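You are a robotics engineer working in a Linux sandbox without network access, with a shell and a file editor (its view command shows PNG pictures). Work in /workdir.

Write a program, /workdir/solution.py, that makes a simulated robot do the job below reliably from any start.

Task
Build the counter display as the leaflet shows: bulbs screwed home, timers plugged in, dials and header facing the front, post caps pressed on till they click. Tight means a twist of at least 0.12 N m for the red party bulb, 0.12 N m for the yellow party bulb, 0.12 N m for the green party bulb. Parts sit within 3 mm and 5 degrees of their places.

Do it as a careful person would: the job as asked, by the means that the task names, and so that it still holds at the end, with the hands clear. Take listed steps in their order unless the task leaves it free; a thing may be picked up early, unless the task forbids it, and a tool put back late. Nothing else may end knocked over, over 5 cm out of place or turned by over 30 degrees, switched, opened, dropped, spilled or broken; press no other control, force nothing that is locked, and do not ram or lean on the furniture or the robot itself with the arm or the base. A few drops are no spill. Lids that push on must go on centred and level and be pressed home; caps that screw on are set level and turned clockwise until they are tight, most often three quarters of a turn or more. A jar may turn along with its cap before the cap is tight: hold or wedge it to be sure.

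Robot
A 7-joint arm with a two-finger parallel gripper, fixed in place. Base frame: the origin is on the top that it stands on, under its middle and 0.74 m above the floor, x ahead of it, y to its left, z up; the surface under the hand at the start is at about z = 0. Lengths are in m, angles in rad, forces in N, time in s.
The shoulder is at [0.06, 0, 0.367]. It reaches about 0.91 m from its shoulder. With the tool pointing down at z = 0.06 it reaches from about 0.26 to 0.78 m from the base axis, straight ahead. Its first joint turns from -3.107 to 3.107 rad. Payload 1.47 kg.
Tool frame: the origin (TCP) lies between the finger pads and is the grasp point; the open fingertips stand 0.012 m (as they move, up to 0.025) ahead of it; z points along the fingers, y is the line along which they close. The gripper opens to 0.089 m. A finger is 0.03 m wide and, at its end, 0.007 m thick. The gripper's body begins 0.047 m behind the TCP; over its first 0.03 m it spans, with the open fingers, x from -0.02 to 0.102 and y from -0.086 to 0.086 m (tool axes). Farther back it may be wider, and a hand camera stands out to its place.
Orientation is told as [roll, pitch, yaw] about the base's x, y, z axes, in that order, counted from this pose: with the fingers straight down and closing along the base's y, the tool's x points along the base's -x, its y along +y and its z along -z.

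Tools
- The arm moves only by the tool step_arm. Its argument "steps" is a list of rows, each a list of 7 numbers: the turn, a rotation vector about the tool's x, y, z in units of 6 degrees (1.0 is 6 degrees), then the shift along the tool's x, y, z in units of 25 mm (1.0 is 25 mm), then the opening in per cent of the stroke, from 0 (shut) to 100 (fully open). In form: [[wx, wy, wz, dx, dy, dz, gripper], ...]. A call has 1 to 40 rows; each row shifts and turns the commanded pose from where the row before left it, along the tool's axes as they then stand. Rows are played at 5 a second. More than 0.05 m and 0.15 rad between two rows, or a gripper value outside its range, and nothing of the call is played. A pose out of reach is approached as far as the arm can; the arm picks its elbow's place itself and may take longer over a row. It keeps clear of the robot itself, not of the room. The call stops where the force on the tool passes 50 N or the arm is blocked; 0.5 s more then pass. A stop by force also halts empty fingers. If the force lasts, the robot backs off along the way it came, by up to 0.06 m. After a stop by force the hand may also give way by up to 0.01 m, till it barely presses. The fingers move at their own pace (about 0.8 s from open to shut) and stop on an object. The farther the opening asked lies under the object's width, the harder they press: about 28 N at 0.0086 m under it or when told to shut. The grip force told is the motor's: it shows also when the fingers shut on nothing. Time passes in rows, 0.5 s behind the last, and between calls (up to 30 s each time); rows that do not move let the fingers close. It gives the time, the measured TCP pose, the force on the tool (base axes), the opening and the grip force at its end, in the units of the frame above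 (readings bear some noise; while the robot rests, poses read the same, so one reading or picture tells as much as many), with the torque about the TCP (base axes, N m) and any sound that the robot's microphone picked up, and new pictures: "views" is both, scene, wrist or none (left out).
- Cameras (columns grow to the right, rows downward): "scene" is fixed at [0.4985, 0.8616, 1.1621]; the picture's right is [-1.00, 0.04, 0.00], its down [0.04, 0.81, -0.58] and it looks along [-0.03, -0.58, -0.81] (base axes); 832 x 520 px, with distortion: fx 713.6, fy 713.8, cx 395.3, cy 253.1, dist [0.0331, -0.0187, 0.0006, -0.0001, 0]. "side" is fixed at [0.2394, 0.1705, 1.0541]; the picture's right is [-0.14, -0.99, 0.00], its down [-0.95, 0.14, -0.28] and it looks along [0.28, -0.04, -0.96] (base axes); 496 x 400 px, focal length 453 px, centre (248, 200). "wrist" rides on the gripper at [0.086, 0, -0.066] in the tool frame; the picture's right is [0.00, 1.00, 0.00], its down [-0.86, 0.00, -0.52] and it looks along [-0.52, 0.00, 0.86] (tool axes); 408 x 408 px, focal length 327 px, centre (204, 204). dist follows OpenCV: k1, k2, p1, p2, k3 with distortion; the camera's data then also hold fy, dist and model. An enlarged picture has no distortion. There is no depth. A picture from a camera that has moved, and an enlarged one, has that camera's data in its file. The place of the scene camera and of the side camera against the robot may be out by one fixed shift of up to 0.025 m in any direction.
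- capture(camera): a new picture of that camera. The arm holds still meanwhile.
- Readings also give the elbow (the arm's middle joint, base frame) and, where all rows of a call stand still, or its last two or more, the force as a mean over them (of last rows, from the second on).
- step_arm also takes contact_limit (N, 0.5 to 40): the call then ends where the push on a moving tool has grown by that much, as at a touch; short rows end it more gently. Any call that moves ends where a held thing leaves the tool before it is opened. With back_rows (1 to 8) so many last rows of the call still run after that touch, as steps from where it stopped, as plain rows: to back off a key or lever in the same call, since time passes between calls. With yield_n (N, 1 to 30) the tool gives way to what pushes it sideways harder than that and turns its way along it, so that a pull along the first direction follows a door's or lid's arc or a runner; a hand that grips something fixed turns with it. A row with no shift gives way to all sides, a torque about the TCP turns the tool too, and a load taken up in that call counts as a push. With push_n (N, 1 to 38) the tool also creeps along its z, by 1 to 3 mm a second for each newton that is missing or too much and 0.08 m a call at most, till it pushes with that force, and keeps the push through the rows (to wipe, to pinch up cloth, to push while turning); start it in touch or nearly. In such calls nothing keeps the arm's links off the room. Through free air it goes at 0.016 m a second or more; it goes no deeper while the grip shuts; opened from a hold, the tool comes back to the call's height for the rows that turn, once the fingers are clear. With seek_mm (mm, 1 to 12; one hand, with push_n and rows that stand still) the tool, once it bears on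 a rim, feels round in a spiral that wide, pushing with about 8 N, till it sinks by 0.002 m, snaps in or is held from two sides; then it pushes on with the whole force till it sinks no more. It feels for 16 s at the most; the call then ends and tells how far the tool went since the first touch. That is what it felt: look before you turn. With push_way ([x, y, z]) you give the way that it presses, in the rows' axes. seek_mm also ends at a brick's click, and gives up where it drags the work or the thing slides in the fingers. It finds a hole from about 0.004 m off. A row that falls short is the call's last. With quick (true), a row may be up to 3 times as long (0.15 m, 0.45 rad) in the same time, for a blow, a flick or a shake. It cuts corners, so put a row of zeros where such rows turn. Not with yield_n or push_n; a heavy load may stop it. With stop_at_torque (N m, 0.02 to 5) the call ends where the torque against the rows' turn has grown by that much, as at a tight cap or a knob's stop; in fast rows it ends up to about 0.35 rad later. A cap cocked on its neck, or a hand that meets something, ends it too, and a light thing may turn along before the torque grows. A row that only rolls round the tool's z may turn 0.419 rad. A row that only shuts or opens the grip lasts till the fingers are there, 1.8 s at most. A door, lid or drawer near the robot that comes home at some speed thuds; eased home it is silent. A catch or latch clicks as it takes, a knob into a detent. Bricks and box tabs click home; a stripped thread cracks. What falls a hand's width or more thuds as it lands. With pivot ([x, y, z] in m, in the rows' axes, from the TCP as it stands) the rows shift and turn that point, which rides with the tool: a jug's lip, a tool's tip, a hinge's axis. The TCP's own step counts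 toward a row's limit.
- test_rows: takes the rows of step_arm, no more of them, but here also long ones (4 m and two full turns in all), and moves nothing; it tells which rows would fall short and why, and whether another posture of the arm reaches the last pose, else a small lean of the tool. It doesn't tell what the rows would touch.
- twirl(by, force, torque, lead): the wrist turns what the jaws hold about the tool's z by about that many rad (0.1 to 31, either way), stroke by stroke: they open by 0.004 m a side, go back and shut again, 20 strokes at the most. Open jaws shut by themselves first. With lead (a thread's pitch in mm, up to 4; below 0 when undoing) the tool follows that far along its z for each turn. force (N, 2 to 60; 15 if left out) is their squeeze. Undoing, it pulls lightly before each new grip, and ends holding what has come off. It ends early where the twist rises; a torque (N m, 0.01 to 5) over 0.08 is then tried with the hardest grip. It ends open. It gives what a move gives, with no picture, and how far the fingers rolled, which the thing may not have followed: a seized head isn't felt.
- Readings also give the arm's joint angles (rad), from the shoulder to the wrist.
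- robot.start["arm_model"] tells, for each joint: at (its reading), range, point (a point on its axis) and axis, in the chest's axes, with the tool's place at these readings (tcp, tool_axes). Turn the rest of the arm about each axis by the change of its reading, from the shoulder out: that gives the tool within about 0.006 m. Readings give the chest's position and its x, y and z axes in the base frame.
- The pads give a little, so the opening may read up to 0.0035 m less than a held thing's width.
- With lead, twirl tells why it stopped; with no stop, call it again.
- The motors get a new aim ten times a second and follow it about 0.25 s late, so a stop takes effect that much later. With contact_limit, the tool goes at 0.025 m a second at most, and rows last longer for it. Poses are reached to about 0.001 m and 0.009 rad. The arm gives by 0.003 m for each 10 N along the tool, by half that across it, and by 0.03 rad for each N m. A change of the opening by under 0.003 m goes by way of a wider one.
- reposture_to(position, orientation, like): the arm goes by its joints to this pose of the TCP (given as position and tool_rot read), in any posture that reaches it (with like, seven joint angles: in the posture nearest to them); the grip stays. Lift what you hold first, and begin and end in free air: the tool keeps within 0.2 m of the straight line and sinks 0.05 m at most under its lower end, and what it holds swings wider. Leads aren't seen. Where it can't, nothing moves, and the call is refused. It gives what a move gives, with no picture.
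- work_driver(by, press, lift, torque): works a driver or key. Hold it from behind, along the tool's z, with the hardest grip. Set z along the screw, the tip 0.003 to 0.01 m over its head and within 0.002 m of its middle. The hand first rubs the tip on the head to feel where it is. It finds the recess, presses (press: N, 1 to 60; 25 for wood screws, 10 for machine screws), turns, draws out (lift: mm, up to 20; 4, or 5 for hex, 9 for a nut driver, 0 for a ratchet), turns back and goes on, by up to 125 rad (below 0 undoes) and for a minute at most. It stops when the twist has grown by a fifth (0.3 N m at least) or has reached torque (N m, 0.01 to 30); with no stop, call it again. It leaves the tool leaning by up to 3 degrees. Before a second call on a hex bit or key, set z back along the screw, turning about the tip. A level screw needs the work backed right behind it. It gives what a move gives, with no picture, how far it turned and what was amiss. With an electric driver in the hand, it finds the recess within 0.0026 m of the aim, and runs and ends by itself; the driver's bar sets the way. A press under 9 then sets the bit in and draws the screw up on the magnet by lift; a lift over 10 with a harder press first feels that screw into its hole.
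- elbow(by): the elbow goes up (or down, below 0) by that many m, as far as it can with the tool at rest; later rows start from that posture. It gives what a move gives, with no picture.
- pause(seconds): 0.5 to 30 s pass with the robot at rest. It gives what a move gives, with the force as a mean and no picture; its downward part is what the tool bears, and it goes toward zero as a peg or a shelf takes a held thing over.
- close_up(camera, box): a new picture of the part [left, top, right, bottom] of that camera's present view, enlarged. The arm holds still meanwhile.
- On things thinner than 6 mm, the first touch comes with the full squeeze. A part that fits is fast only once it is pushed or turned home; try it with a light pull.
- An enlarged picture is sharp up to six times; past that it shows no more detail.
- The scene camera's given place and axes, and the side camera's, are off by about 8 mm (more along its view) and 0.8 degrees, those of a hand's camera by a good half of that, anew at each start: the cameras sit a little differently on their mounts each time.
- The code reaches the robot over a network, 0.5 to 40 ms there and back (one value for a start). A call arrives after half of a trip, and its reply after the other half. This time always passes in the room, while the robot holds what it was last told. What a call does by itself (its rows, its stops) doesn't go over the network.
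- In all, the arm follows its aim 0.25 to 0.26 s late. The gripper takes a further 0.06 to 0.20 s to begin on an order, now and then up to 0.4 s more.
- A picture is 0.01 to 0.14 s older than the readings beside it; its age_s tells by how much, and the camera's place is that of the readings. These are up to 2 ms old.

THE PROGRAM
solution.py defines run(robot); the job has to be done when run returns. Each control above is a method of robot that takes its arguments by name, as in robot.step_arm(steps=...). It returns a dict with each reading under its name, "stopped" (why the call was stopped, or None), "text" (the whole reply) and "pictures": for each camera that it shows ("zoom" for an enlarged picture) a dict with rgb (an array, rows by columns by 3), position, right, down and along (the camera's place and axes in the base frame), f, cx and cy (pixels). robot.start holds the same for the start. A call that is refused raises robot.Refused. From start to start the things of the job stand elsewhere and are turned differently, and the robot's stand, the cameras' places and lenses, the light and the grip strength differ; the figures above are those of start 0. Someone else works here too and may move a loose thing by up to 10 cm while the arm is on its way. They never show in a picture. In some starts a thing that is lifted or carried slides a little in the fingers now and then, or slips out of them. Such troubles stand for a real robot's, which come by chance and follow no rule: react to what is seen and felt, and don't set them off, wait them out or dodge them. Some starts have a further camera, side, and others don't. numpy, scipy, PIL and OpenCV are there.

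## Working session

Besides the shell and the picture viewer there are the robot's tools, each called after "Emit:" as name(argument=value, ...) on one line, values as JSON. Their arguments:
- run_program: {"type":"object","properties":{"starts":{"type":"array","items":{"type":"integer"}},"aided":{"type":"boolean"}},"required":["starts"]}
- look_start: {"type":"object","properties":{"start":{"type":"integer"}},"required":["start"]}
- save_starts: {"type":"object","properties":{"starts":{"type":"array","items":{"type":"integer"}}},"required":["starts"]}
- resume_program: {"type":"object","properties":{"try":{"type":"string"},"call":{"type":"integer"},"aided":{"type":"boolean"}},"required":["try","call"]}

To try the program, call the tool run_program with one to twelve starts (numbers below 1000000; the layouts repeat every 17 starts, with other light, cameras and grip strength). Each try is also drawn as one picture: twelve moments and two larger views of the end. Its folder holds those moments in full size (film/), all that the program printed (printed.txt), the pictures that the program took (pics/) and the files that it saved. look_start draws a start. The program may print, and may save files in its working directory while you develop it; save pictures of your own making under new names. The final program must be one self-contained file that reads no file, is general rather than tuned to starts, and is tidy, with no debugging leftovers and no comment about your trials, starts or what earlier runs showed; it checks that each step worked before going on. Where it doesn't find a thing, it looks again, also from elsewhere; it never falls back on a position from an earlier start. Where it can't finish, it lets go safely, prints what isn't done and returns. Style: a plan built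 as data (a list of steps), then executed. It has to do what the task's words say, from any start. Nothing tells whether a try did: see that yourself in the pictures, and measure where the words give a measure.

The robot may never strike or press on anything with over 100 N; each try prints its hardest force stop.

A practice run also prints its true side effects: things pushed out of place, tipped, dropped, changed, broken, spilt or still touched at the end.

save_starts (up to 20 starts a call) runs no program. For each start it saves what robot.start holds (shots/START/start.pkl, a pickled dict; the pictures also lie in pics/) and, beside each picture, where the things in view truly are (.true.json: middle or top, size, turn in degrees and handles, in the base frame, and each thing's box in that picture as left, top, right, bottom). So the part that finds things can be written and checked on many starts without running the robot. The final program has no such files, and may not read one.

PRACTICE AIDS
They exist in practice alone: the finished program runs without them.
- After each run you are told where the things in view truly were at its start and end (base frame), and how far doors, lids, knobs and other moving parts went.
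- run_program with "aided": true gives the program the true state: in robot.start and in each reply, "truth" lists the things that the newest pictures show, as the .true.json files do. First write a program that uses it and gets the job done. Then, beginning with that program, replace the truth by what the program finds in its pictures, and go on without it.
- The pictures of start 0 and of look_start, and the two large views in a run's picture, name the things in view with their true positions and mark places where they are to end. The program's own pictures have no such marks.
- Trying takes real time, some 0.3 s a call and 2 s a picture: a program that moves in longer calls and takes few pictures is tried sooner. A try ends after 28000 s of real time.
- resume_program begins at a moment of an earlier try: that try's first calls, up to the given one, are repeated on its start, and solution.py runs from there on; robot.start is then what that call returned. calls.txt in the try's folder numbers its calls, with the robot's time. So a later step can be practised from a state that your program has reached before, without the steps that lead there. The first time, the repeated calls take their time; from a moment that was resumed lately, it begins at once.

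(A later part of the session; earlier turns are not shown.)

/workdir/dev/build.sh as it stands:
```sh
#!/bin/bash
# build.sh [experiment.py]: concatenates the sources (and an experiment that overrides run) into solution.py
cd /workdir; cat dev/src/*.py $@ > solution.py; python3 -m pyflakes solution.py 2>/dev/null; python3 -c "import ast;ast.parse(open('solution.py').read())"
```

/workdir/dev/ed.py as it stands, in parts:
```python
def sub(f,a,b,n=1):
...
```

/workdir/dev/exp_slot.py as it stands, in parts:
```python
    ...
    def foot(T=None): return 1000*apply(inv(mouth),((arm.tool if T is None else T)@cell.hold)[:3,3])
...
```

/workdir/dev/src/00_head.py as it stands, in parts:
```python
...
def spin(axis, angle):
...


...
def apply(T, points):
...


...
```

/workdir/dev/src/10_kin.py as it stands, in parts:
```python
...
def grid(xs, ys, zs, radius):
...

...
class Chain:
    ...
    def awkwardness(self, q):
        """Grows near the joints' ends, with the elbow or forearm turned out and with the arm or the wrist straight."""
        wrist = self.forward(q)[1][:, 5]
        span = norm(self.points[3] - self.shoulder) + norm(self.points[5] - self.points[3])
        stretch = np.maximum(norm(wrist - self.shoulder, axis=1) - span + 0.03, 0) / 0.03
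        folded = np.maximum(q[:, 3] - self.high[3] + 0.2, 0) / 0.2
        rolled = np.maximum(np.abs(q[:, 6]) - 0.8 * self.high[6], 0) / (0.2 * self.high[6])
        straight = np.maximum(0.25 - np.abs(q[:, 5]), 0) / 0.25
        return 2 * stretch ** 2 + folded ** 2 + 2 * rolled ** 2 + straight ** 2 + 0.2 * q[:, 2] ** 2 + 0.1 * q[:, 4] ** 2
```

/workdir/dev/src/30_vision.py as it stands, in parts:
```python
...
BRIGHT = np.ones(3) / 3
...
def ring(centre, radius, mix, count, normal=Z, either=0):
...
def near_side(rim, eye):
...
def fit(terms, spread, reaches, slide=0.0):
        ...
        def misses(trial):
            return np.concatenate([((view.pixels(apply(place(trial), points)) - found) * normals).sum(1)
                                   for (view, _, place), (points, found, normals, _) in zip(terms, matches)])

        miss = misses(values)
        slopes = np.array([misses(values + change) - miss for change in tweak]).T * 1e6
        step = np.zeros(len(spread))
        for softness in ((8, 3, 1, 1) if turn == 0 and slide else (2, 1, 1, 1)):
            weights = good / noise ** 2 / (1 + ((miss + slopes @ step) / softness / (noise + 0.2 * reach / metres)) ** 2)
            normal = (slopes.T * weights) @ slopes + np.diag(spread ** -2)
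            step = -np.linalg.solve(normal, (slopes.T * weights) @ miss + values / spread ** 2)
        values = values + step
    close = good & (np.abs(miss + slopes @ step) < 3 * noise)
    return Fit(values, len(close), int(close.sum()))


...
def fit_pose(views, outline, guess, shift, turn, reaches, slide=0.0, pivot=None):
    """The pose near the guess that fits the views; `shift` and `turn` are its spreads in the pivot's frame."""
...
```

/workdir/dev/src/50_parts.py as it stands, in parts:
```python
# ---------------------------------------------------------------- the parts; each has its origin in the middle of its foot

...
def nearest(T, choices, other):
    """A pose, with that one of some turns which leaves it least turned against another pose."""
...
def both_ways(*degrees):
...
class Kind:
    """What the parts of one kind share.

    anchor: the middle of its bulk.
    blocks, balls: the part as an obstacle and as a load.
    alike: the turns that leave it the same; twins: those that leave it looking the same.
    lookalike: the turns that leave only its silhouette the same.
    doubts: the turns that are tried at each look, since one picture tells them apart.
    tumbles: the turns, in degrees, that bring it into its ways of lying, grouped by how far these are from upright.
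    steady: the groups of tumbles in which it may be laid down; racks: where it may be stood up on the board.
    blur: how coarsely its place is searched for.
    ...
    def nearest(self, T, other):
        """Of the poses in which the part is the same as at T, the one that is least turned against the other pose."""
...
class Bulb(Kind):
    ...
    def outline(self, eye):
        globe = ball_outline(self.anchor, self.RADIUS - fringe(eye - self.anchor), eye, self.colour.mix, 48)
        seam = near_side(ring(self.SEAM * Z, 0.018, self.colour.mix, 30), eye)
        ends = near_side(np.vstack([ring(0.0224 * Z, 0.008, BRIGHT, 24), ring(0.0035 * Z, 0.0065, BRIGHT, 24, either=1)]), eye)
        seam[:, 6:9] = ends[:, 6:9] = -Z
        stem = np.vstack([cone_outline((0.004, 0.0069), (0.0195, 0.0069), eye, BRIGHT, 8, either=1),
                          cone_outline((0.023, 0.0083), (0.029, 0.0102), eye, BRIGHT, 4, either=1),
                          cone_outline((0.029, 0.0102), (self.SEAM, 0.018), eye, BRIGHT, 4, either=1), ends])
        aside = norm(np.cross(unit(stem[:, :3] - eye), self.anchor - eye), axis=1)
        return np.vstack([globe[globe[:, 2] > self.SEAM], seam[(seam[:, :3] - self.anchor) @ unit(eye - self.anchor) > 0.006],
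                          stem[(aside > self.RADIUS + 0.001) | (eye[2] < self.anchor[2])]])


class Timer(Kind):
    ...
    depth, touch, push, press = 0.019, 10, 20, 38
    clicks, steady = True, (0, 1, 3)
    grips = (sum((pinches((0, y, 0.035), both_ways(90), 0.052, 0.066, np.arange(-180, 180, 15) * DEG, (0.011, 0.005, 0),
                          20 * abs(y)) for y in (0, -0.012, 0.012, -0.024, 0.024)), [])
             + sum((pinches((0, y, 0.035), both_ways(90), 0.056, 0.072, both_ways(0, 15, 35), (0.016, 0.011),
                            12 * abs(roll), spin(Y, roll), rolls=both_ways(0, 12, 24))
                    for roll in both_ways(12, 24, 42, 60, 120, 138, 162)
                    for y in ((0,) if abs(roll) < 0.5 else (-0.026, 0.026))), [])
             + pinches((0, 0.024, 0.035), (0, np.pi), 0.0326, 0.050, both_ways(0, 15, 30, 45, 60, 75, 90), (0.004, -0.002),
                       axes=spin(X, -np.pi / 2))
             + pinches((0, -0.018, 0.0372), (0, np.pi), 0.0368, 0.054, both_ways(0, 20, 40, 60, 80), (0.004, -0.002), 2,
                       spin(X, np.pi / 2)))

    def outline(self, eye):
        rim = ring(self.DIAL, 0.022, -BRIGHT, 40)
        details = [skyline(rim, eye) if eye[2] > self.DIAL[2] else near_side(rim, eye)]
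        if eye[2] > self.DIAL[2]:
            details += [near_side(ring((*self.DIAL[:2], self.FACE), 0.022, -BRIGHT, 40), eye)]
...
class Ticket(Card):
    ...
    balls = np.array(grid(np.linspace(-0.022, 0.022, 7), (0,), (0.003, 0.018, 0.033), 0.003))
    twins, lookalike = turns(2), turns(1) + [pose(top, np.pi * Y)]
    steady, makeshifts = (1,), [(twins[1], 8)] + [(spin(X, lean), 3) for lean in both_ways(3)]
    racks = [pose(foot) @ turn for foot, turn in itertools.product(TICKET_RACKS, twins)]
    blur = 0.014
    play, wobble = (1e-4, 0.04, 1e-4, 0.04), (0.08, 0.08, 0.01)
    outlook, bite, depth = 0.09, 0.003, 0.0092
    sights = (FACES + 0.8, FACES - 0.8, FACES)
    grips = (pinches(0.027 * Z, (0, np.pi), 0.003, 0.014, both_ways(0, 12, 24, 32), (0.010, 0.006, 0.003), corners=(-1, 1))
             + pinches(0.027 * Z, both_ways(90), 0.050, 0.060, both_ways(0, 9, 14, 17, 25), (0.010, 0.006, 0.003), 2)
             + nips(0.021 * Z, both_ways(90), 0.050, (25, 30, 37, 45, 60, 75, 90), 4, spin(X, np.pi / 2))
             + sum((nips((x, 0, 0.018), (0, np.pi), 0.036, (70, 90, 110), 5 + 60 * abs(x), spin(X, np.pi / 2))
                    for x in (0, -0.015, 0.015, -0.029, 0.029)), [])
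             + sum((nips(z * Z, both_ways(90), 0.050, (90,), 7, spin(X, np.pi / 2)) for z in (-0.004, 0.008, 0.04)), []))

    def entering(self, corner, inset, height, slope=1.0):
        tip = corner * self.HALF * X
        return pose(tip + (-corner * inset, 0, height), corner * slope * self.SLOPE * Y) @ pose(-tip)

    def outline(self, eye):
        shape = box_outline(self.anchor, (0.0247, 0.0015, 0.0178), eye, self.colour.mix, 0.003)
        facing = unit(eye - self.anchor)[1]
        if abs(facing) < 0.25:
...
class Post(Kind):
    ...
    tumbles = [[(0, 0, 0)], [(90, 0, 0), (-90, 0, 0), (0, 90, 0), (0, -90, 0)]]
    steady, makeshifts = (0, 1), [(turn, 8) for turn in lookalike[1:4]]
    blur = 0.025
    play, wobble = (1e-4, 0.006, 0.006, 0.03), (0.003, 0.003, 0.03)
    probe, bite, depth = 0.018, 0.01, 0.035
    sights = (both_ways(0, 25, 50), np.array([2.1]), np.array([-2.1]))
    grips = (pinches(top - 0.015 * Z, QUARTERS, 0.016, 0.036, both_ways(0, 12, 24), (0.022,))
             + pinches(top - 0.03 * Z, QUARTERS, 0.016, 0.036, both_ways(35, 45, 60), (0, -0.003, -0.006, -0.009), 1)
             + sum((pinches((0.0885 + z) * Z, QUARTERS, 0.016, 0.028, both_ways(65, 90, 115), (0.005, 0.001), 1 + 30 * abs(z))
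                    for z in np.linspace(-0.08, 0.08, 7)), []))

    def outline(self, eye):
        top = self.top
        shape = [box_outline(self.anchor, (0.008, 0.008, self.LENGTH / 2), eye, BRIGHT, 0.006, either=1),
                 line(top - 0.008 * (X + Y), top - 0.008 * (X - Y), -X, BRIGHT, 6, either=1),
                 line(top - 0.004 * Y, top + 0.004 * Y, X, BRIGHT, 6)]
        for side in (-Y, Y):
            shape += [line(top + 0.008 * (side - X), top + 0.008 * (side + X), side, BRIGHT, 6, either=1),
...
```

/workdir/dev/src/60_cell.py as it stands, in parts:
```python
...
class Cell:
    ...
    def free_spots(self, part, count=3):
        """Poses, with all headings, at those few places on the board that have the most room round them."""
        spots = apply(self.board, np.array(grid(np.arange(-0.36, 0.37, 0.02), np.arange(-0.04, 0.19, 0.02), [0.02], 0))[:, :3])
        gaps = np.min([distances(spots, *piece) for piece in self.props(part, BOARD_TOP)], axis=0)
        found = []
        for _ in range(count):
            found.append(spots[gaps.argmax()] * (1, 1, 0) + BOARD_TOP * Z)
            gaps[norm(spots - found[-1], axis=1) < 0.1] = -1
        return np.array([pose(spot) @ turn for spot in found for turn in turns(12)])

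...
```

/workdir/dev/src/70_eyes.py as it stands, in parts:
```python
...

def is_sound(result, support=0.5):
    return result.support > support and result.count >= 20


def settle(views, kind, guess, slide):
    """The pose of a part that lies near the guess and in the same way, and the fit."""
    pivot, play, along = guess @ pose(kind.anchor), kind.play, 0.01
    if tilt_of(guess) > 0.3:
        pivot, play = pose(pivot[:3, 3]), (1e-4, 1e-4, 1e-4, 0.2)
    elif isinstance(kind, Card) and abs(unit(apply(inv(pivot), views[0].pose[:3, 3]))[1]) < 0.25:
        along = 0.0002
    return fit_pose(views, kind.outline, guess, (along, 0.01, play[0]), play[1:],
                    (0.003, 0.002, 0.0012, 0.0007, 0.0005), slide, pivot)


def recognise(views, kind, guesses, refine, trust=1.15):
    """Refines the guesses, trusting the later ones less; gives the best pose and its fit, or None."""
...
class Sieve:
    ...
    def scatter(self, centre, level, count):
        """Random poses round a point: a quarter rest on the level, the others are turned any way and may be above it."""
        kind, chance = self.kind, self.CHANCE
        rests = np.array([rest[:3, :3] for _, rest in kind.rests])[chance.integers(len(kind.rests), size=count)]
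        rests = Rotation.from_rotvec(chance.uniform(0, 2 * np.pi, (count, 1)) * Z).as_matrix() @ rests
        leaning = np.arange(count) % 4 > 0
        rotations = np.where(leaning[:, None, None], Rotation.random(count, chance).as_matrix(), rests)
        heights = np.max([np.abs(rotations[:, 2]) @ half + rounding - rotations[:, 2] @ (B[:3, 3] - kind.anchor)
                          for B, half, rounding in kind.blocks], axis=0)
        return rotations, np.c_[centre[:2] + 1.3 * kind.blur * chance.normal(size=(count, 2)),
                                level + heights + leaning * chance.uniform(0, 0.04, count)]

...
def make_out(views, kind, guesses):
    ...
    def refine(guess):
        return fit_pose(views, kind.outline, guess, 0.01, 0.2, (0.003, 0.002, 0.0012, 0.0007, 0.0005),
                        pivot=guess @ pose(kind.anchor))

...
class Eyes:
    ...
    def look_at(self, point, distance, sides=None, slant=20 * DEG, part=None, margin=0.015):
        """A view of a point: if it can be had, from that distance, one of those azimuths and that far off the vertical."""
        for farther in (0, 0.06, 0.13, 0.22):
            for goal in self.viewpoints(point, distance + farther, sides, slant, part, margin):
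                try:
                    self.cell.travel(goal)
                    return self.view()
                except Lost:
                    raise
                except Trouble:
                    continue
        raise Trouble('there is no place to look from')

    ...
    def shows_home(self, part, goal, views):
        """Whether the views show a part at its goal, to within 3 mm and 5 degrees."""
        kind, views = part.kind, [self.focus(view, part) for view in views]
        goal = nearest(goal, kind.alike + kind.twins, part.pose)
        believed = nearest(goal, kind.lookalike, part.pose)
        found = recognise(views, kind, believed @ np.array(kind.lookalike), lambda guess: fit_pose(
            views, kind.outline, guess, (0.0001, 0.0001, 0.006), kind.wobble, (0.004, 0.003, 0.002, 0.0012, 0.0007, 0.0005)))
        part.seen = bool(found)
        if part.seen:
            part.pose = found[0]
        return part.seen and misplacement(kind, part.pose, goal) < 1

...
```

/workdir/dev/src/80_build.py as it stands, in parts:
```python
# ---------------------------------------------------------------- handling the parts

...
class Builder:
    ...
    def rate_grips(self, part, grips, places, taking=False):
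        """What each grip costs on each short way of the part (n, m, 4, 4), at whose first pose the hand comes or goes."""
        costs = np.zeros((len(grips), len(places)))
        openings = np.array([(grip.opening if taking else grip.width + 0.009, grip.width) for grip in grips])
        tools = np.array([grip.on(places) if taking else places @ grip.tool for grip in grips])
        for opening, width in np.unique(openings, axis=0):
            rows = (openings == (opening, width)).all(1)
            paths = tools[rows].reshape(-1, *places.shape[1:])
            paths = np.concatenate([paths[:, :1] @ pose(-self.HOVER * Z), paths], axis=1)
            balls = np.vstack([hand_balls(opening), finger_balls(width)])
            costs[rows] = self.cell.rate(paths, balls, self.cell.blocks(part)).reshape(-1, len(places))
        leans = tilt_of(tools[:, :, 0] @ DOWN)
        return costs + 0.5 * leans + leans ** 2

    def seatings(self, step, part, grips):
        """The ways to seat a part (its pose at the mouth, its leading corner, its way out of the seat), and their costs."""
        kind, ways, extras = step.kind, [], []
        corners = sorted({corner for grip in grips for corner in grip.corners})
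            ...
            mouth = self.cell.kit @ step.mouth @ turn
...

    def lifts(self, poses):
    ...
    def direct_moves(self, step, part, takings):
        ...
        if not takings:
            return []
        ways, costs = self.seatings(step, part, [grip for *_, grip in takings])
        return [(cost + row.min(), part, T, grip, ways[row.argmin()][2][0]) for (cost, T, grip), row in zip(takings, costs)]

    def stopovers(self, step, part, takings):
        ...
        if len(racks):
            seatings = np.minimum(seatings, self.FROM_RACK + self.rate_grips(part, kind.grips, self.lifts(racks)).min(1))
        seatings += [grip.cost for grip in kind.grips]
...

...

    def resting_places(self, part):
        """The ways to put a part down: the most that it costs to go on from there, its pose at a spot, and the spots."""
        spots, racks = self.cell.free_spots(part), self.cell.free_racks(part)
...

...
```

```bash
cd /workdir/dev; export OMP_NUM_THREADS=1; sed -n 160,169p src/10_kin.py; sed -n 254,259p src/30_vision.py; cat > /tmp/e4.py <<'EOF'
from ed import *
sub('1',"        return 2 * stretch ** 2 + folded ** 2 + 2 * rolled ** 2 + straight ** 2 + 0.2 * q[:, 2] ** 2 + 0.1 * q[:, 4] ** 2",
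 "        twisted = 0.2 * q[:, 2] ** 2 + 0.1 * q[:, 4] ** 2\n        return 2 * stretch ** 2 + folded ** 2 + 2 * rolled ** 2 + straight ** 2 + twisted")
sub('3',"            weights = good / noise ** 2 / (1 + ((miss + slopes @ step) / softness / (noise + 0.2 * reach / metres)) ** 2)",
 "            strain = (miss + slopes @ step) / softness / (noise + 0.2 * reach / metres)\n            weights = good / noise ** 2 / (1 + strain ** 2)")
sub('5',"the parts; each has its origin in the middle of its foot","the parts")
sub('5','"""What the parts of one kind share.\n','"""What the parts of one kind share.  Each has its origin in the middle of its foot.\n')
sub('5',"        ends = near_side(np.vstack([ring(0.0224 * Z, 0.008, BRIGHT, 24), ring(0.0035 * Z, 0.0065, BRIGHT, 24, either=1)]), eye)\n",
 "        ends = near_side(np.vstack([ring(0.0224 * Z, 0.008, BRIGHT, 24),\n                                    ring(0.0035 * Z, 0.0065, BRIGHT, 24, either=1)]), eye)\n")
sub('5',"self.SEAM], seam[(seam[:, :3]","self.SEAM],\n                          seam[(seam[:, :3]")
sub('5',"both_ways(0, 15, 30, 45, 60, 75, 90), (0.004, -0.002),\n                       axes=","both_ways(0, 15, 30, 45, 60, 75, 90),\n                       (0.004, -0.002), axes=")
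sub('5',"(0.010, 0.006, 0.003), corners=(-1, 1))","(0.010, 0.006, 0.003),\n                     corners=(-1, 1))")
sub('5',"7, spin(X, np.pi / 2)) for z in (-0.004, 0.008, 0.04)), []))","7, spin(X, np.pi / 2))\n                    for z in (-0.004, 0.008, 0.04)), []))")
sub('5',"(0.005, 0.001), 1 + 30 * abs(z))\n                    for z in","(0.005, 0.001),\n                            1 + 30 * abs(z)) for z in")
sub('6',"        spots = apply(self.board, np.array(grid(np.arange(-0.36, 0.37, 0.02), np.arange(-0.04, 0.19, 0.02), [0.02], 0))[:, :3])\n",
 "        spots = np.array(grid(np.arange(-0.36, 0.37, 0.02), np.arange(-0.04, 0.19, 0.02), [0.02], 0))\n        spots = apply(self.board, spots[:, :3])\n")
sub('7','a quarter rest on the level, the others are turned any way and may be above it.','a quarter rest on the level, the rest are turned any way, on it or above.')
sub('7','A view of a point: if it can be had, from that distance, one of those azimuths and that far off the vertical.','A view of a point, if it can be had from that distance, one of those azimuths and at that slant.')
sub('7',"""        believed = nearest(goal, kind.lookalike, part.pose)
        found = recognise(views, kind, believed @ np.array(kind.lookalike), lambda guess: fit_pose(
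            views, kind.outline, guess, (0.0001, 0.0001, 0.006), kind.wobble, (0.004, 0.003, 0.002, 0.0012, 0.0007, 0.0005)))
""","""        guesses = nearest(goal, kind.lookalike, part.pose) @ np.array(kind.lookalike)
        found = recognise(views, kind, guesses, lambda guess: fit_pose(
            views, kind.outline, guess, (0.0001, 0.0001, 0.006), kind.wobble, (0.004, *CLOSING_IN)))
""")
sub('7',"def is_sound(","CLOSING_IN = (0.003, 0.002, 0.0012, 0.0007, 0.0005)\n\n\ndef is_sound(")
sub('7',"play[1:],\n                    (0.003, 0.002, 0.0012, 0.0007, 0.0005), slide, pivot)","play[1:], CLOSING_IN, slide, pivot)")
sub('7',"0.01, 0.2, (0.003, 0.002, 0.0012, 0.0007, 0.0005),\n                        pivot=","0.01, 0.2, CLOSING_IN, pivot=")
sub('8','What each grip costs on each short way of the part (n, m, 4, 4), at whose first pose the hand comes or goes.','What each grip costs on each short way of the part (n, m, 4, 4), at whose start the hand comes or goes.')
sub('8','The ways to seat a part (its pose at the mouth, its leading corner, its way out of the seat), and their costs.','The ways to seat a part (its pose at the mouth, its leading corner, its way out), and their costs.')
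sub('8',"ways[row.argmin()][2][0]) for (cost, T, grip), row","ways[row.argmin()][2][0])\n                for (cost, T, grip), row")
sub('8',"            seatings = np.minimum(seatings, self.FROM_RACK + self.rate_grips(part, kind.grips, self.lifts(racks)).min(1))",
 "            rackings = self.rate_grips(part, kind.grips, self.lifts(racks)).min(1)\n            seatings = np.minimum(seatings, self.FROM_RACK + rackings)")
sub('8','The ways to put a part down: the most that it costs to go on from there, its pose at a spot, and the spots.','The ways to put a part down: what it may cost to go on from there, its pose at a spot, and the spots.')
EOF
PYTHONPATH=. python3 /tmp/e4.py; awk 'length>120 {print FILENAME":"FNR": "$0}' src/*.py; cd ..; bash dev/build.sh; cd dev; N=1 python3 t_reg.py spot bulb,timer,ticket,post,header,cap '037'; cd ..; mkdir -p dev/bak/src_042; cp dev/src/* dev/bak/src_042/; bash dev/build.sh dev/aid.py
```

```text
    def awkwardness(self, q):
        """Grows near the joints' ends, with the elbow or forearm turned out and with the arm or the wrist straight."""
        wrist = self.forward(q)[1][:, 5]
        span = norm(self.points[3] - self.shoulder) + norm(self.points[5] - self.points[3])
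        stretch = np.maximum(norm(wrist - self.shoulder, axis=1) - span + 0.03, 0) / 0.03
        folded = np.maximum(q[:, 3] - self.high[3] + 0.2, 0) / 0.2
        rolled = np.maximum(np.abs(q[:, 6]) - 0.8 * self.high[6], 0) / (0.2 * self.high[6])
        straight = np.maximum(0.25 - np.abs(q[:, 5]), 0) / 0.25
        return 2 * stretch ** 2 + folded ** 2 + 2 * rolled ** 2 + straight ** 2 + 0.2 * q[:, 2] ** 2 + 0.1 * q[:, 4] ** 2

        step = np.zeros(len(spread))
        for softness in ((8, 3, 1, 1) if turn == 0 and slide else (2, 1, 1, 1)):
            weights = good / noise ** 2 / (1 + ((miss + slopes @ step) / softness / (noise + 0.2 * reach / metres)) ** 2)
            normal = (slopes.T * weights) @ slopes + np.diag(spread ** -2)
            step = -np.linalg.solve(normal, (slopes.T * weights) @ miss + values / spread ** 2)
        values = values + step
## bulb 68 fails 0 mean [-0.01  0.27  0.24] xy50/90 [0.81 1.33] z50/90 [0.23 0.44] tilt50/90 [0.  1.1] sup5/25/50 [0.87 0.97 1.  ]
   037:105:0005_spot1 True [0.4 3.8 0.2] dtilt -11.0/11 sup 1.00 n 48 
## timer 40 fails 0 mean [-0.13 -0.06 -0.61] xy50/90 [0.78 1.67] z50/90 [0.34 2.02] tilt50/90 [0.43 1.43] sup5/25/50 [0.76 0.82 0.9 ]
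   037:106:0005_spot3 True [-1.2 -2.3 -3. ] dtilt 2.9/0 sup 0.92 n 93 
## ticket 115 fails 0 mean [-0.06  0.27  0.03] xy50/90 [1.   1.54] z50/90 [0.03 0.14] tilt50/90 [0.72 1.64] sup5/25/50 [0.83 0.94 0.97]
   037:108:0013_spot7 True [-1.3  1.9 -0. ] dtilt 5.3/0 sup 0.94 n 45 
## post 51 fails 0 mean [ 0.12  0.3  -0.49] xy50/90 [1.05 2.44] z50/90 [0.51 0.58] tilt50/90 [0.4  1.59] sup5/25/50 [0.78 0.83 0.87]
   037:117:0342_spot9 True [-2.5  3.8 -0.5] dtilt 2.7/0 sup 0.70 n 62 
## header 54 fails 0 mean [ 0.12  0.74 -0.01] xy50/90 [1.12 2.19] z50/90 [0.08 0.33] tilt50/90 [ 0.6  18.66] sup5/25/50 [0.79 0.85 0.94]
   037:108:0507_spot10 True [ 0.7  0.1 -0.4] dtilt -18.7/99 sup 0.85 n 82 
## cap 44 fails 10 mean [-0.31  0.55  0.05] xy50/90 [0.99 1.93] z50/90 [0.06 0.1 ] tilt50/90 [0. 0.] sup5/25/50 [0.59 0.8  0.97]
   037:107:0013_spot11 False [ 0.5 -1.   0. ] dtilt 0.0/0 sup 0.64 n 28 
```

Emit:
run_program(starts=[142,146,147,139,148,149,151,143,150,138,140,144], aided=true)

```text
start 142: the program ran to its end; ended at 766 s after 492 calls; force stops 0; side effects: none; picture: runs/042_start142/film.png
truly, at the start (base frame, m): grooved post middle [0.658, 0.254, 0.098], turned -135.0 degrees; grooved post middle [0.729, 0.183, 0.098], turned -135.0 degrees; header board middle [0.75, 0.261, 0.074], turned -45.0 degrees; red price ticket middle [0.662, 0.137, 0.027], turned -135.0 degrees; yellow price ticket middle [0.711, 0.088, 0.027], turned -135.0 degrees; green price ticket middle [0.612, 0.187, 0.027], turned -135.0 degrees; post cap middle [0.595, 0.296, 0.018], turned -135.0 degrees; post cap middle [0.545, 0.233, 0.018], turned -40.0 degrees; red party bulb middle [0.347, -0.241, 0.048], turned -135.0 degrees; yellow party bulb middle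 [0.22, -0.114, 0.048], turned -135.0 degrees; green party bulb middle [0.284, -0.178, 0.048], turned -135.0 degrees; dial timer middle [0.163, -0.22, 0.04], turned -135.0 degrees; dial timer middle [0.264, -0.314, 0.04], turned 11.0 degrees; display plinth middle [0.407, 0.045, 0.04], turned -135.0 degrees; display kit board middle [0.457, -0.004, 0.019], turned -135.0 degrees; display leaflet middle [0.647, -0.195, 0.133], turned -135.0 degrees
truly, at the end (base frame, m): grooved post middle [0.536, 0.084, 0.124], turned -135.0 degrees; grooved post middle [0.367, -0.087, 0.124], turned 45.0 degrees; header board middle [0.452, -0.001, 0.135], turned -135.0 degrees; red price ticket middle [0.409, 0.142, 0.053], turned -135.0 degrees; yellow price ticket middle [0.358, 0.091, 0.053], turned -135.0 degrees; green price ticket middle [0.307, 0.04, 0.053], turned -135.0 degrees; post cap middle [0.536, 0.084, 0.212], turned -135.0 degrees; post cap middle [0.367, -0.087, 0.212], turned -134.0 degrees; red party bulb middle [0.459, 0.093, 0.083], turned -72.0 degrees; yellow party bulb middle [0.409, 0.042, 0.083], turned -103.0 degrees; green party bulb middle [0.358, -0.01, 0.083], turned -102.0 degrees; dial timer middle [0.286, -0.044, 0.066], turned -135.0 degrees; dial timer middle [0.494, 0.167, 0.067], turned -135.0 degrees; display plinth middle [0.405, 0.045, 0.04], turned -135.0 degrees; display kit board middle [0.457, -0.004, 0.019], turned -135.0 degrees; display leaflet middle [0.647, -0.195, 0.133], turned -135.0 degrees
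                                                                                                                                                                                                                                                                                                                                                                                                                                                                                                                                                                                                                                                                                                                                                                                                                                                                                                                                                                                                                                                                                                                                                                                                                                                                                                                                                                                                                                                                                                                                                                                                                                                                                                                                                                                                                                                                                                                                                                                                                                                                                                                                                                                                                                                                                                                                                                                                                                                                                             pli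nth moved [ 2.  -1.6] worst (2.1, 'left timer') [] NOT DONE [] [] calls 492 real 532 cpu 57 pics 82

start 146: the program ran to its end; ended at 748 s after 462 calls; force stops 0; side effects: none; picture: runs/042_start146/film.png
truly, at the start (base frame, m): grooved post middle [0.658, 0.254, 0.098], turned -135.0 degrees; grooved post middle [0.729, 0.183, 0.098], turned -135.0 degrees; header board middle [0.75, 0.261, 0.074], turned -45.0 degrees; red price ticket middle [0.662, 0.137, 0.027], turned -135.0 degrees; yellow price ticket middle [0.711, 0.088, 0.027], turned -135.0 degrees; green price ticket middle [0.612, 0.187, 0.027], turned -135.0 degrees; post cap middle [0.595, 0.296, 0.018], turned -135.0 degrees; post cap middle [0.545, 0.247, 0.018], turned -135.0 degrees; red party bulb middle [0.365, -0.244, 0.048], turned 103.0 degrees; yellow party bulb middle [0.22, -0.114, 0.048], turned -135.0 degrees; green party bulb middle [0.284, -0.178, 0.048], turned -135.0 degrees; dial timer middle [0.163, -0.22, 0.04], turned -135.0 degrees; dial timer middle [0.267, -0.315, 0.04], turned -167.0 degrees; display plinth middle [0.407, 0.045, 0.04], turned -135.0 degrees; display kit board middle [0.457, -0.004, 0.019], turned -135.0 degrees; display leaflet middle [0.647, -0.195, 0.133], turned -135.0 degrees
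truly, at the end (base frame, m): grooved post middle [0.538, 0.082, 0.124], turned -135.0 degrees; grooved post middle [0.368, -0.086, 0.124], turned 45.0 degrees; header board middle [0.453, -0.002, 0.135], turned -135.0 degrees; red price ticket middle [0.412, 0.142, 0.053], turned -135.0 degrees; yellow price ticket middle [0.36, 0.092, 0.053], turned -135.0 degrees; green price ticket middle [0.309, 0.041, 0.053], turned -135.0 degrees; post cap middle [0.538, 0.082, 0.212], turned -135.0 degrees; post cap middle [0.368, -0.086, 0.212], turned -136.0 degrees; red party bulb middle [0.462, 0.092, 0.083], turned 167.0 degrees; yellow party bulb middle [0.41, 0.041, 0.083], turned -103.0 degrees; green party bulb middle [0.359, -0.009, 0.083], turned -103.0 degrees; dial timer middle [0.287, -0.043, 0.067], turned -135.0 degrees; dial timer middle [0.497, 0.165, 0.066], turned -135.0 degrees; display plinth middle [0.407, 0.045, 0.04], turned -135.0 degrees; display kit board middle [0.457, -0.004, 0.019], turned -135.0 degrees; display leaflet middle [0.647, -0.195, 0.133], turned -135.0 degrees
                                                                                                                                                                                                                                                                                                                                                                                                                                                                                                                                                                                                                                                                                                                                                                                                                                                                                                                                                                                                                                                                                                                                                                                                                                                                                                                                   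                                                                                                                                                                                                                                                                                                                                                                                                                                                                                                                                                                                                                                                                                                                                                                                                                                                                                                                                                                                                                                                                                                                                                           plinth moved [0.6 0.5] worst (1.5, 'right timer') [] NOT DONE [] [] calls 462 real 551 cpu 57 pics 79

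start 147: the program ran to its end; ended at 747 s after 464 calls; force stops 0; side effects: none; picture: runs/042_start147/film.png
truly, at the start (base frame, m): grooved post middle [0.658, 0.254, 0.098], turned -135.0 degrees; grooved post middle [0.729, 0.183, 0.098], turned -135.0 degrees; header board middle [0.75, 0.261, 0.074], turned -45.0 degrees; red price ticket middle [0.662, 0.137, 0.027], turned -135.0 degrees; yellow price ticket middle [0.711, 0.088, 0.027], turned -135.0 degrees; green price ticket middle [0.612, 0.187, 0.027], turned -135.0 degrees; post cap middle [0.595, 0.296, 0.018], turned -135.0 degrees; post cap middle [0.545, 0.247, 0.018], turned -135.0 degrees; red party bulb middle [0.347, -0.241, 0.048], turned -135.0 degrees; yellow party bulb middle [0.22, -0.114, 0.048], turned -135.0 degrees; green party bulb middle [0.294, -0.16, 0.048], turned 15.0 degrees; dial timer middle [0.163, -0.22, 0.04], turned -135.0 degrees; dial timer middle [0.255, -0.314, 0.038], turned 140.0 degrees; display plinth middle [0.407, 0.045, 0.04], turned -135.0 degrees; display kit board middle [0.457, -0.004, 0.019], turned -135.0 degrees; display leaflet middle [0.647, -0.195, 0.133], turned -135.0 degrees
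truly, at the end (base frame, m): grooved post middle [0.536, 0.085, 0.124], turned -135.0 degrees; grooved post middle [0.368, -0.086, 0.124], turned 45.0 degrees; header board middle [0.452, 0.0, 0.135], turned -135.0 degrees; red price ticket middle [0.409, 0.144, 0.053], turned -134.0 degrees; yellow price ticket middle [0.358, 0.092, 0.053], turned -135.0 degrees; green price ticket middle [0.307, 0.041, 0.053], turned -135.0 degrees; post cap middle [0.368, -0.086, 0.212], turned -135.0 degrees; post cap middle [0.536, 0.085, 0.212], turned -134.0 degrees; red party bulb middle [0.459, 0.094, 0.083], turned -68.0 degrees; yellow party bulb middle [0.409, 0.042, 0.083], turned -103.0 degrees; green party bulb middle [0.358, -0.009, 0.083], turned 62.0 degrees; dial timer middle [0.494, 0.167, 0.067], turned -135.0 degrees; dial timer middle [0.286, -0.043, 0.066], turned -135.0 degrees; display plinth middle [0.405, 0.046, 0.04], turned -135.0 degrees; display kit board middle [0.457, -0.004, 0.019], turned -135.0 degrees; display leaflet middle [0.647, -0.195, 0.133], turned -135.0 degrees
                                                                                                                                                                                                                                                                                                                                                                                                                                                                                                                                                                                                                                                                                                                                                                                                                                                                                                                                                                                                                                                                                                                                                                                                                                                                                                                                      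                                                                                                                                                                                                                                                                                                                                                                                                                                                                                                                                                                                                                                                                                                                                                                                                                                                                                                                                                                                                                                                                                                                                                       plinth moved [ 0.9 -2.1] worst (1.4, 'right post') [] NOT DONE [] [] calls 464 real 540 cpu 57 pics 78

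start 139: the program ran to its end; ended at 788 s after 488 calls; force stops 0; side effects: none; picture: runs/042_start139/film.png
truly, at the start (base frame, m): grooved post middle [0.286, 0.645, 0.098], turned -90.0 degrees; grooved post middle [0.386, 0.645, 0.098], turned -90.0 degrees; header board middle [0.346, 0.715, 0.074], turned 0.0 degrees; red price ticket middle [0.371, 0.565, 0.027], turned -90.0 degrees; yellow price ticket middle [0.441, 0.565, 0.027], turned -90.0 degrees; green price ticket middle [0.301, 0.565, 0.027], turned -90.0 degrees; post cap middle [0.211, 0.63, 0.018], turned -90.0 degrees; post cap middle [0.211, 0.56, 0.018], turned -90.0 degrees; red party bulb middle [0.436, 0.068, 0.048], turned 159.0 degrees; yellow party bulb middle [0.236, 0.08, 0.048], turned -89.0 degrees; green party bulb middle [0.326, 0.075, 0.048], turned -90.0 degrees; dial timer middle [0.254, 0.032, 0.035], turned 126.0 degrees; dial timer middle [0.398, -0.031, 0.04], turned 12.0 degrees; display plinth middle [0.256, 0.32, 0.04], turned -90.0 degrees
truly, at the end (base frame, m): grooved post middle [0.322, 0.44, 0.124], turned -90.0 degrees; grooved post middle [0.322, 0.2, 0.124], turned 90.0 degrees; header board middle [0.322, 0.321, 0.135], turned -90.0 degrees; red price ticket middle [0.19, 0.392, 0.053], turned -90.0 degrees; yellow price ticket middle [0.19, 0.319, 0.053], turned -90.0 degrees; green price ticket middle [0.19, 0.247, 0.053], turned -90.0 degrees; post cap middle [0.322, 0.2, 0.212], turned -89.0 degrees; post cap middle [0.322, 0.44, 0.212], turned -180.0 degrees; red party bulb middle [0.261, 0.392, 0.083], turned -159.0 degrees; yellow party bulb middle [0.261, 0.32, 0.083], turned -89.0 degrees; green party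 bulb middle [0.261, 0.248, 0.083], turned -60.0 degrees; dial timer middle [0.234, 0.173, 0.066], turned -90.0 degrees; dial timer middle [0.234, 0.469, 0.066], turned -90.0 degrees; display plinth middle [0.256, 0.32, 0.04], turned -90.0 degrees; display kit board middle [0.326, 0.32, 0.019], turned -90.0 degrees
                                                                                                                                                                                                                                                                                                                                                                                                                                                                                                                                                                                                                                                                                                                                                                                                                                                                                                                                                                                                                                                                                                                                                                                                                                                                                                                                                                                                                                                                                                                                                                                                                                                                                                                                                                                                                                                                                                                                                                                                                                                                                                                                                                   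                                                                                                                                                                                                                                                                                                                       plinth moved [-0.   0.3] worst (1.0, 'yellow ticket') [] NOT DONE [] [] calls 488 real 552 cpu 72 pics 85

start 148: the program ran to its end; ended at 746 s after 465 calls; force stops 0; side effects: none; picture: runs/042_start148/film.png
truly, at the start (base frame, m): grooved post middle [0.286, 0.645, 0.098], turned -90.0 degrees; grooved post middle [0.386, 0.645, 0.098], turned -90.0 degrees; header board middle [0.346, 0.715, 0.074], turned 0.0 degrees; red price ticket middle [0.371, 0.565, 0.027], turned -90.0 degrees; yellow price ticket middle [0.441, 0.565, 0.027], turned -90.0 degrees; green price ticket middle [0.301, 0.565, 0.027], turned -90.0 degrees; post cap middle [0.211, 0.63, 0.018], turned -90.0 degrees; post cap middle [0.211, 0.56, 0.018], turned -90.0 degrees; red party bulb middle [0.416, 0.075, 0.048], turned -90.0 degrees; yellow party bulb middle [0.236, 0.075, 0.048], turned -90.0 degrees; green party bulb middle [0.326, 0.075, 0.048], turned -90.0 degrees; dial timer middle [0.281, 0.001, 0.035], turned 117.0 degrees; dial timer middle [0.41, -0.028, 0.04], turned 103.0 degrees; display plinth middle [0.256, 0.32, 0.04], turned -90.0 degrees; display kit board middle [0.326, 0.32, 0.019], turned -90.0 degrees
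truly, at the end (base frame, m): grooved post middle [0.323, 0.44, 0.124], turned -90.0 degrees; grooved post middle [0.322, 0.2, 0.124], turned 90.0 degrees; header board middle [0.322, 0.321, 0.135], turned -90.0 degrees; red price ticket middle [0.19, 0.392, 0.053], turned -90.0 degrees; yellow price ticket middle [0.191, 0.32, 0.053], turned -90.0 degrees; green price ticket middle [0.19, 0.248, 0.053], turned -90.0 degrees; post cap middle [0.322, 0.2, 0.212], turned -90.0 degrees; post cap middle [0.323, 0.44, 0.212], turned 180.0 degrees; red party bulb middle [0.262, 0.392, 0.083], turned -28.0 degrees; yellow party bulb middle [0.261, 0.32, 0.083], turned -56.0 degrees; green party bulb middle [0.261, 0.248, 0.083], turned -57.0 degrees; dial timer middle [0.234, 0.173, 0.066], turned -90.0 degrees; dial timer middle [0.235, 0.469, 0.066], turned -90.0 degrees; display plinth middle [0.256, 0.32, 0.04], turned -90.0 degrees; display kit board middle [0.326, 0.32, 0.019], turned -90.0 degrees; display leaflet middle [0.596, 0.32, 0.133], turned -90.0 degrees
                                                                                                                                                                                                                                                                                                                                                                                                                                                                                                                                                                                                                                                                                                                                                                                                                                                                                                                                                                                                                                                                                                                                                                                                                                                                                                                                                                   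                                                                                                                                                                                                                                                                                                                                                                                                                                                                                                                                                                                                                                                                                                                                                                                                                                                                                                                                                                                                                                                                                                                            plinth moved [0.7 0.6] worst (1.4, 'left timer') [] NOT DONE [] [] calls 465 real 532 cpu 61 pics 79

start 149: the program ran to its end; ended at 759 s after 472 calls; force stops 0; side effects: none; picture: runs/042_start149/film.png
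truly, at the start (base frame, m): grooved post middle [0.286, 0.645, 0.098], turned -90.0 degrees; grooved post middle [0.386, 0.645, 0.098], turned -90.0 degrees; header board middle [0.346, 0.715, 0.074], turned 0.0 degrees; red price ticket middle [0.371, 0.565, 0.027], turned -90.0 degrees; yellow price ticket middle [0.441, 0.565, 0.027], turned -90.0 degrees; green price ticket middle [0.301, 0.565, 0.027], turned -90.0 degrees; post cap middle [0.211, 0.63, 0.018], turned -90.0 degrees; post cap middle [0.226, 0.542, 0.018], turned 80.0 degrees; red party bulb middle [0.436, 0.082, 0.048], turned -90.0 degrees; yellow party bulb middle [0.236, 0.075, 0.048], turned -90.0 degrees; green party bulb middle [0.322, 0.095, 0.048], turned -124.0 degrees; dial timer middle [0.283, 0.0, 0.035], turned 179.0 degrees; dial timer middle [0.409, -0.017, 0.036], turned 24.0 degrees; display plinth middle [0.256, 0.32, 0.04], turned -90.0 degrees; display kit board middle [0.326, 0.32, 0.019], turned -90.0 degrees
truly, at the end (base frame, m): grooved post middle [0.321, 0.438, 0.124], turned -90.0 degrees; grooved post middle [0.321, 0.198, 0.124], turned 90.0 degrees; header board middle [0.321, 0.319, 0.135], turned -90.0 degrees; red price ticket middle [0.189, 0.391, 0.053], turned -90.0 degrees; yellow price ticket middle [0.189, 0.318, 0.053], turned -90.0 degrees; green price ticket middle [0.188, 0.246, 0.053], turned -90.0 degrees; post cap middle [0.321, 0.198, 0.212], turned -90.0 degrees; post cap middle [0.321, 0.438, 0.212], turned 0.0 degrees; red party bulb middle [0.26, 0.391, 0.083], turned -52.0 degrees; yellow party bulb middle [0.26, 0.319, 0.083], turned -57.0 degrees; green party bulb middle [0.26, 0.247, 0.083], turned -103.0 degrees; dial timer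 middle [0.233, 0.468, 0.066], turned -90.0 degrees; dial timer middle [0.233, 0.172, 0.066], turned -90.0 degrees; display plinth middle [0.255, 0.319, 0.04], turned -90.0 degrees; display kit board middle [0.326, 0.32, 0.019], turned -90.0 degrees
                                                                                                                                                                                                                                                                                                                                                                                                                                                                                                                                                                                                                                                                                                                                                                                                                                                                                                                                                                                                                                                                                                                                                                                                                                                                                                                                                                                                                                                                                                                                                                                                                                                                                                                                                                                                                                                                                                                                                                                                                                                                                                                                                                                                                                      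                                                                                                                                                                                                                                                     plinth moved [ 1.6 -0.7] worst (1.4, 'green ticket') [] NOT DONE [] [] calls 472 real 535 cpu 67 pics 81

start 151: the program ran to its end; ended at 755 s after 471 calls; force stops 0; side effects: none; picture: runs/042_start151/film.png
truly, at the start (base frame, m): grooved post middle [0.286, 0.645, 0.098], turned -90.0 degrees; grooved post middle [0.386, 0.645, 0.098], turned -90.0 degrees; header board middle [0.346, 0.715, 0.074], turned 0.0 degrees; red price ticket middle [0.371, 0.565, 0.027], turned -90.0 degrees; yellow price ticket middle [0.441, 0.565, 0.027], turned -90.0 degrees; green price ticket middle [0.301, 0.565, 0.027], turned -90.0 degrees; post cap middle [0.199, 0.616, 0.018], turned 151.0 degrees; post cap middle [0.211, 0.56, 0.018], turned -90.0 degrees; red party bulb middle [0.416, 0.075, 0.048], turned -90.0 degrees; yellow party bulb middle [0.236, 0.075, 0.048], turned -90.0 degrees; green party bulb middle [0.326, 0.075, 0.048], turned -90.0 degrees; dial timer middle [0.275, -0.016, 0.038], turned -5.0 degrees; dial timer middle [0.404, -0.015, 0.035], turned 38.0 degrees; display plinth middle [0.256, 0.32, 0.04], turned -90.0 degrees
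truly, at the end (base frame, m): grooved post middle [0.322, 0.439, 0.124], turned -90.0 degrees; grooved post middle [0.321, 0.199, 0.124], turned 90.0 degrees; header board middle [0.322, 0.319, 0.135], turned -90.0 degrees; red price ticket middle [0.19, 0.391, 0.053], turned -90.0 degrees; yellow price ticket middle [0.189, 0.319, 0.053], turned -90.0 degrees; green price ticket middle [0.19, 0.248, 0.053], turned -90.0 degrees; post cap middle [0.322, 0.439, 0.212], turned -180.0 degrees; post cap middle [0.321, 0.199, 0.212], turned -90.0 degrees; red party bulb middle [0.261, 0.392, 0.083], turned -28.0 degrees; yellow party bulb middle [0.261, 0.32, 0.083], turned -56.0 degrees; green party bulb middle [0.261, 0.248, 0.083], turned -59.0 degrees; dial timer middle [0.234, 0.173, 0.066], turned -90.0 degrees; dial timer middle [0.234, 0.469, 0.066], turned -90.0 degrees; display plinth middle [0.256, 0.32, 0.04], turned -90.0 degrees; display kit board middle [0.326, 0.32, 0.019], turned -90.0 degrees
                                                                                                                                                                                                                                                                                                                                                                                                                                                                                                                                                                                                                                                                                                                                                                                                                                                                                                                                                                                                                                                                                                                                                                                                                                                                                                                                                                                                                              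                                                                                                                                                                                                                                                                                                                                                                                                                                                                                                                                                                                                                                                                                                                                                                                                                                                                                                                                                                                                                                                               plinth moved [ 0.7 -0.4] worst (1.5, 'right post') [] NOT DONE [] [] calls 471 real 553 cpu 61 pics 80

start 143: the program ran to its end; ended at 1733 s after 901 calls; force stops 0; side effects: none; picture: runs/042_start143/film.png
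truly, at the start (base frame, m): grooved post middle [0.286, 0.145, 0.098], turned -90.0 degrees; grooved post middle [0.386, 0.145, 0.098], turned -90.0 degrees; header board middle [0.346, 0.215, 0.074], turned 0.0 degrees; red price ticket middle [0.371, 0.065, 0.027], turned -90.0 degrees; yellow price ticket middle [0.441, 0.065, 0.027], turned -90.0 degrees; green price ticket middle [0.301, 0.065, 0.027], turned -90.0 degrees; post cap middle [0.211, 0.13, 0.018], turned -90.0 degrees; post cap middle [0.211, 0.06, 0.018], turned -90.0 degrees; red party bulb middle [0.416, -0.425, 0.048], turned -90.0 degrees; yellow party bulb middle [0.254, -0.442, 0.048], turned -141.0 degrees; green party bulb middle [0.326, -0.425, 0.048], turned -90.0 degrees; dial timer middle [0.271, -0.54, 0.04], turned -90.0 degrees; dial timer middle [0.401, -0.54, 0.04], turned -90.0 degrees; display leaflet middle [0.596, -0.18, 0.133], turned -90.0 degrees; display kit board middle [0.326, -0.18, 0.019], turned -90.0 degrees; display plinth middle [0.256, -0.18, 0.04], turned -90.0 degrees
truly, at the end (base frame, m): grooved post middle [0.419, -0.135, 0.017], turned 179.0 degrees; grooved post middle [0.321, -0.06, 0.124], turned -90.0 degrees; header board middle [0.394, -0.178, 0.037], turned 0.0 degrees; red price ticket middle [0.189, -0.108, 0.053], turned -90.0 degrees; yellow price ticket middle [0.19, -0.18, 0.053], turned -90.0 degrees; green price ticket middle [0.19, -0.252, 0.053], turned -89.0 degrees; post cap middle [0.32, 0.082, 0.018], turned -89.0 degrees; post cap middle [0.415, -0.244, 0.018], turned 1.0 degrees; red party bulb middle [0.26, -0.108, 0.083], turned -54.0 degrees; yellow party bulb middle [0.261, -0.18, 0.083], turned -123.0 degrees; green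 party bulb middle [0.261, -0.252, 0.083], turned -89.0 degrees; dial timer middle [0.233, -0.031, 0.066], turned -90.0 degrees; dial timer middle [0.234, -0.329, 0.066], turned -90.0 degrees; shipping label middle [0.243, 0.365, 0.075], turned -90.0 degrees; label feeder middle [0.269, 0.365, 0.038], turned -90.0 degrees
                                                                                                                                                                                                                                                                                                                                                                                                                                                                                                                                                                                                                                                                                                                                                                                                                                                                                                                                                                                                                                                                                                                                                                                                                                                                                                                                                                                                                                                                                                                                                                                                                                                                                                                                                                                                                                                                                                                                                                                                                                                                                                                                                            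                                             plinth moved [-0.2 -0.7] worst (240.4, 'left cap') ['stand up the right post [-165.    97.  -106.5] yaw 89 tilt 90', 'slide in the header [ -2.  72. -98.] yaw 90 tilt 90', 'press on the left cap [-142.   -2. -194.] yaw 0 tilt 0', 'press on the right cap [ -56.   93. -194.] yaw 0 tilt 180'] NOT DONE ['stand up the right post'] ['Runaway()'] calls 901 real 1164 cpu 380 pics 250

start 150: the program ran to its end; ended at 937 s after 586 calls; force stops 0; side effects: none; picture: runs/042_start150/film.png
truly, at the start (base frame, m): grooved post middle [0.286, 0.345, 0.098], turned -90.0 degrees; grooved post middle [0.386, 0.345, 0.098], turned -90.0 degrees; header board middle [0.346, 0.415, 0.074], turned 0.0 degrees; red price ticket middle [0.371, 0.265, 0.027], turned -90.0 degrees; yellow price ticket middle [0.441, 0.265, 0.027], turned -90.0 degrees; green price ticket middle [0.301, 0.265, 0.027], turned -90.0 degrees; post cap middle [0.231, 0.336, 0.018], turned -117.0 degrees; post cap middle [0.211, 0.26, 0.018], turned -90.0 degrees; red party bulb middle [0.432, -0.241, 0.048], turned 42.0 degrees; yellow party bulb middle [0.236, -0.225, 0.048], turned -90.0 degrees; green party bulb middle [0.312, -0.244, 0.048], turned 47.0 degrees; dial timer middle [0.271, -0.34, 0.04], turned -90.0 degrees; dial timer middle [0.401, -0.34, 0.04], turned -90.0 degrees; display leaflet middle [0.596, 0.02, 0.133], turned -90.0 degrees; display kit board middle [0.326, 0.02, 0.019], turned -90.0 degrees; display plinth middle [0.256, 0.02, 0.04], turned -90.0 degrees
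truly, at the end (base frame, m): grooved post middle [0.32, 0.141, 0.124], turned -90.0 degrees; grooved post middle [0.321, -0.099, 0.124], turned 90.0 degrees; header board middle [0.32, 0.021, 0.135], turned -90.0 degrees; red price ticket middle [0.189, 0.091, 0.053], turned 90.0 degrees; yellow price ticket middle [0.189, 0.019, 0.053], turned -90.0 degrees; green price ticket middle [0.189, -0.052, 0.053], turned -90.0 degrees; post cap middle [0.32, 0.141, 0.212], turned -90.0 degrees; post cap middle [0.321, -0.099, 0.212], turned -180.0 degrees; red party bulb middle [0.259, 0.092, 0.083], turned 54.0 degrees; yellow party bulb middle [0.26, 0.02, 0.083], turned -27.0 degrees; green party bulb middle [0.26, -0.052, 0.083], turned 51.0 degrees; dial timer middle [0.234, -0.127, 0.066], turned -90.0 degrees; dial timer middle [0.232, 0.169, 0.066], turned -90.0 degrees; display plinth middle [0.255, 0.02, 0.04], turned -90.0 degrees; display kit board middle [0.326, 0.02, 0.019], turned -90.0 degrees; display leaflet middle [0.596, 0.02, 0.133], turned -90.0 degrees
                                                                                                                                                                                                                                                                                                                                                                                                                                                                                                                                                                                                                                                                                                                                                                                                                                                                                                                                                                                                                                                                                                                                                                                                                                                                                                                                                            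                                                                                                                                                                                                                                                                                                                                                                                                                                                                                                                                                                                                                                                                                                                                                                                                                                                                                                                                                                                                                                                                           plinth moved [-1.6 -1. ] worst (1.5, 'left post') ['slot in the red ticket [ 1. -0. -0.] yaw -180 tilt 0'] NOT DONE [] [] calls 586 real 669 cpu 74 pics 108

start 138: the program ran to its end; ended at 741 s after 460 calls; force stops 0; side effects: none; picture: runs/042_start138/film.png
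truly, at the start (base frame, m): grooved post middle [0.286, 0.445, 0.098], turned -90.0 degrees; grooved post middle [0.386, 0.445, 0.098], turned -90.0 degrees; header board middle [0.346, 0.515, 0.074], turned 0.0 degrees; red price ticket middle [0.371, 0.365, 0.027], turned -90.0 degrees; yellow price ticket middle [0.441, 0.365, 0.027], turned -90.0 degrees; green price ticket middle [0.301, 0.365, 0.027], turned -90.0 degrees; post cap middle [0.211, 0.43, 0.018], turned -90.0 degrees; post cap middle [0.206, 0.375, 0.018], turned 6.0 degrees; red party bulb middle [0.425, -0.144, 0.048], turned -33.0 degrees; yellow party bulb middle [0.236, -0.125, 0.048], turned -90.0 degrees; green party bulb middle [0.326, -0.125, 0.048], turned -90.0 degrees; dial timer middle [0.271, -0.24, 0.04], turned -90.0 degrees; dial timer middle [0.395, -0.255, 0.04], turned -45.0 degrees; display leaflet middle [0.596, 0.12, 0.133], turned -90.0 degrees; display kit board middle [0.326, 0.12, 0.019], turned -90.0 degrees; display plinth middle [0.256, 0.12, 0.04], turned -90.0 degrees
truly, at the end (base frame, m): grooved post middle [0.322, 0.24, 0.124], turned -90.0 degrees; grooved post middle [0.321, 0.0, 0.124], turned 90.0 degrees; header board middle [0.321, 0.12, 0.135], turned -90.0 degrees; red price ticket middle [0.189, 0.191, 0.053], turned -90.0 degrees; yellow price ticket middle [0.189, 0.119, 0.053], turned -90.0 degrees; green price ticket middle [0.189, 0.048, 0.053], turned -91.0 degrees; post cap middle [0.322, 0.24, 0.212], turned -90.0 degrees; post cap middle [0.321, 0.0, 0.212], turned -90.0 degrees; red party bulb middle [0.26, 0.192, 0.083], turned 35.0 degrees; yellow party bulb middle [0.26, 0.12, 0.083], turned -29.0 degrees; green party bulb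 middle [0.26, 0.048, 0.083], turned -57.0 degrees; dial timer middle [0.233, 0.269, 0.066], turned -90.0 degrees; dial timer middle [0.233, -0.028, 0.066], turned -90.0 degrees; display plinth middle [0.255, 0.12, 0.04], turned -90.0 degrees; display kit board middle [0.326, 0.12, 0.019], turned -90.0 degrees; display leaflet middle [0.596, 0.12, 0.133], turned -90.0 degrees
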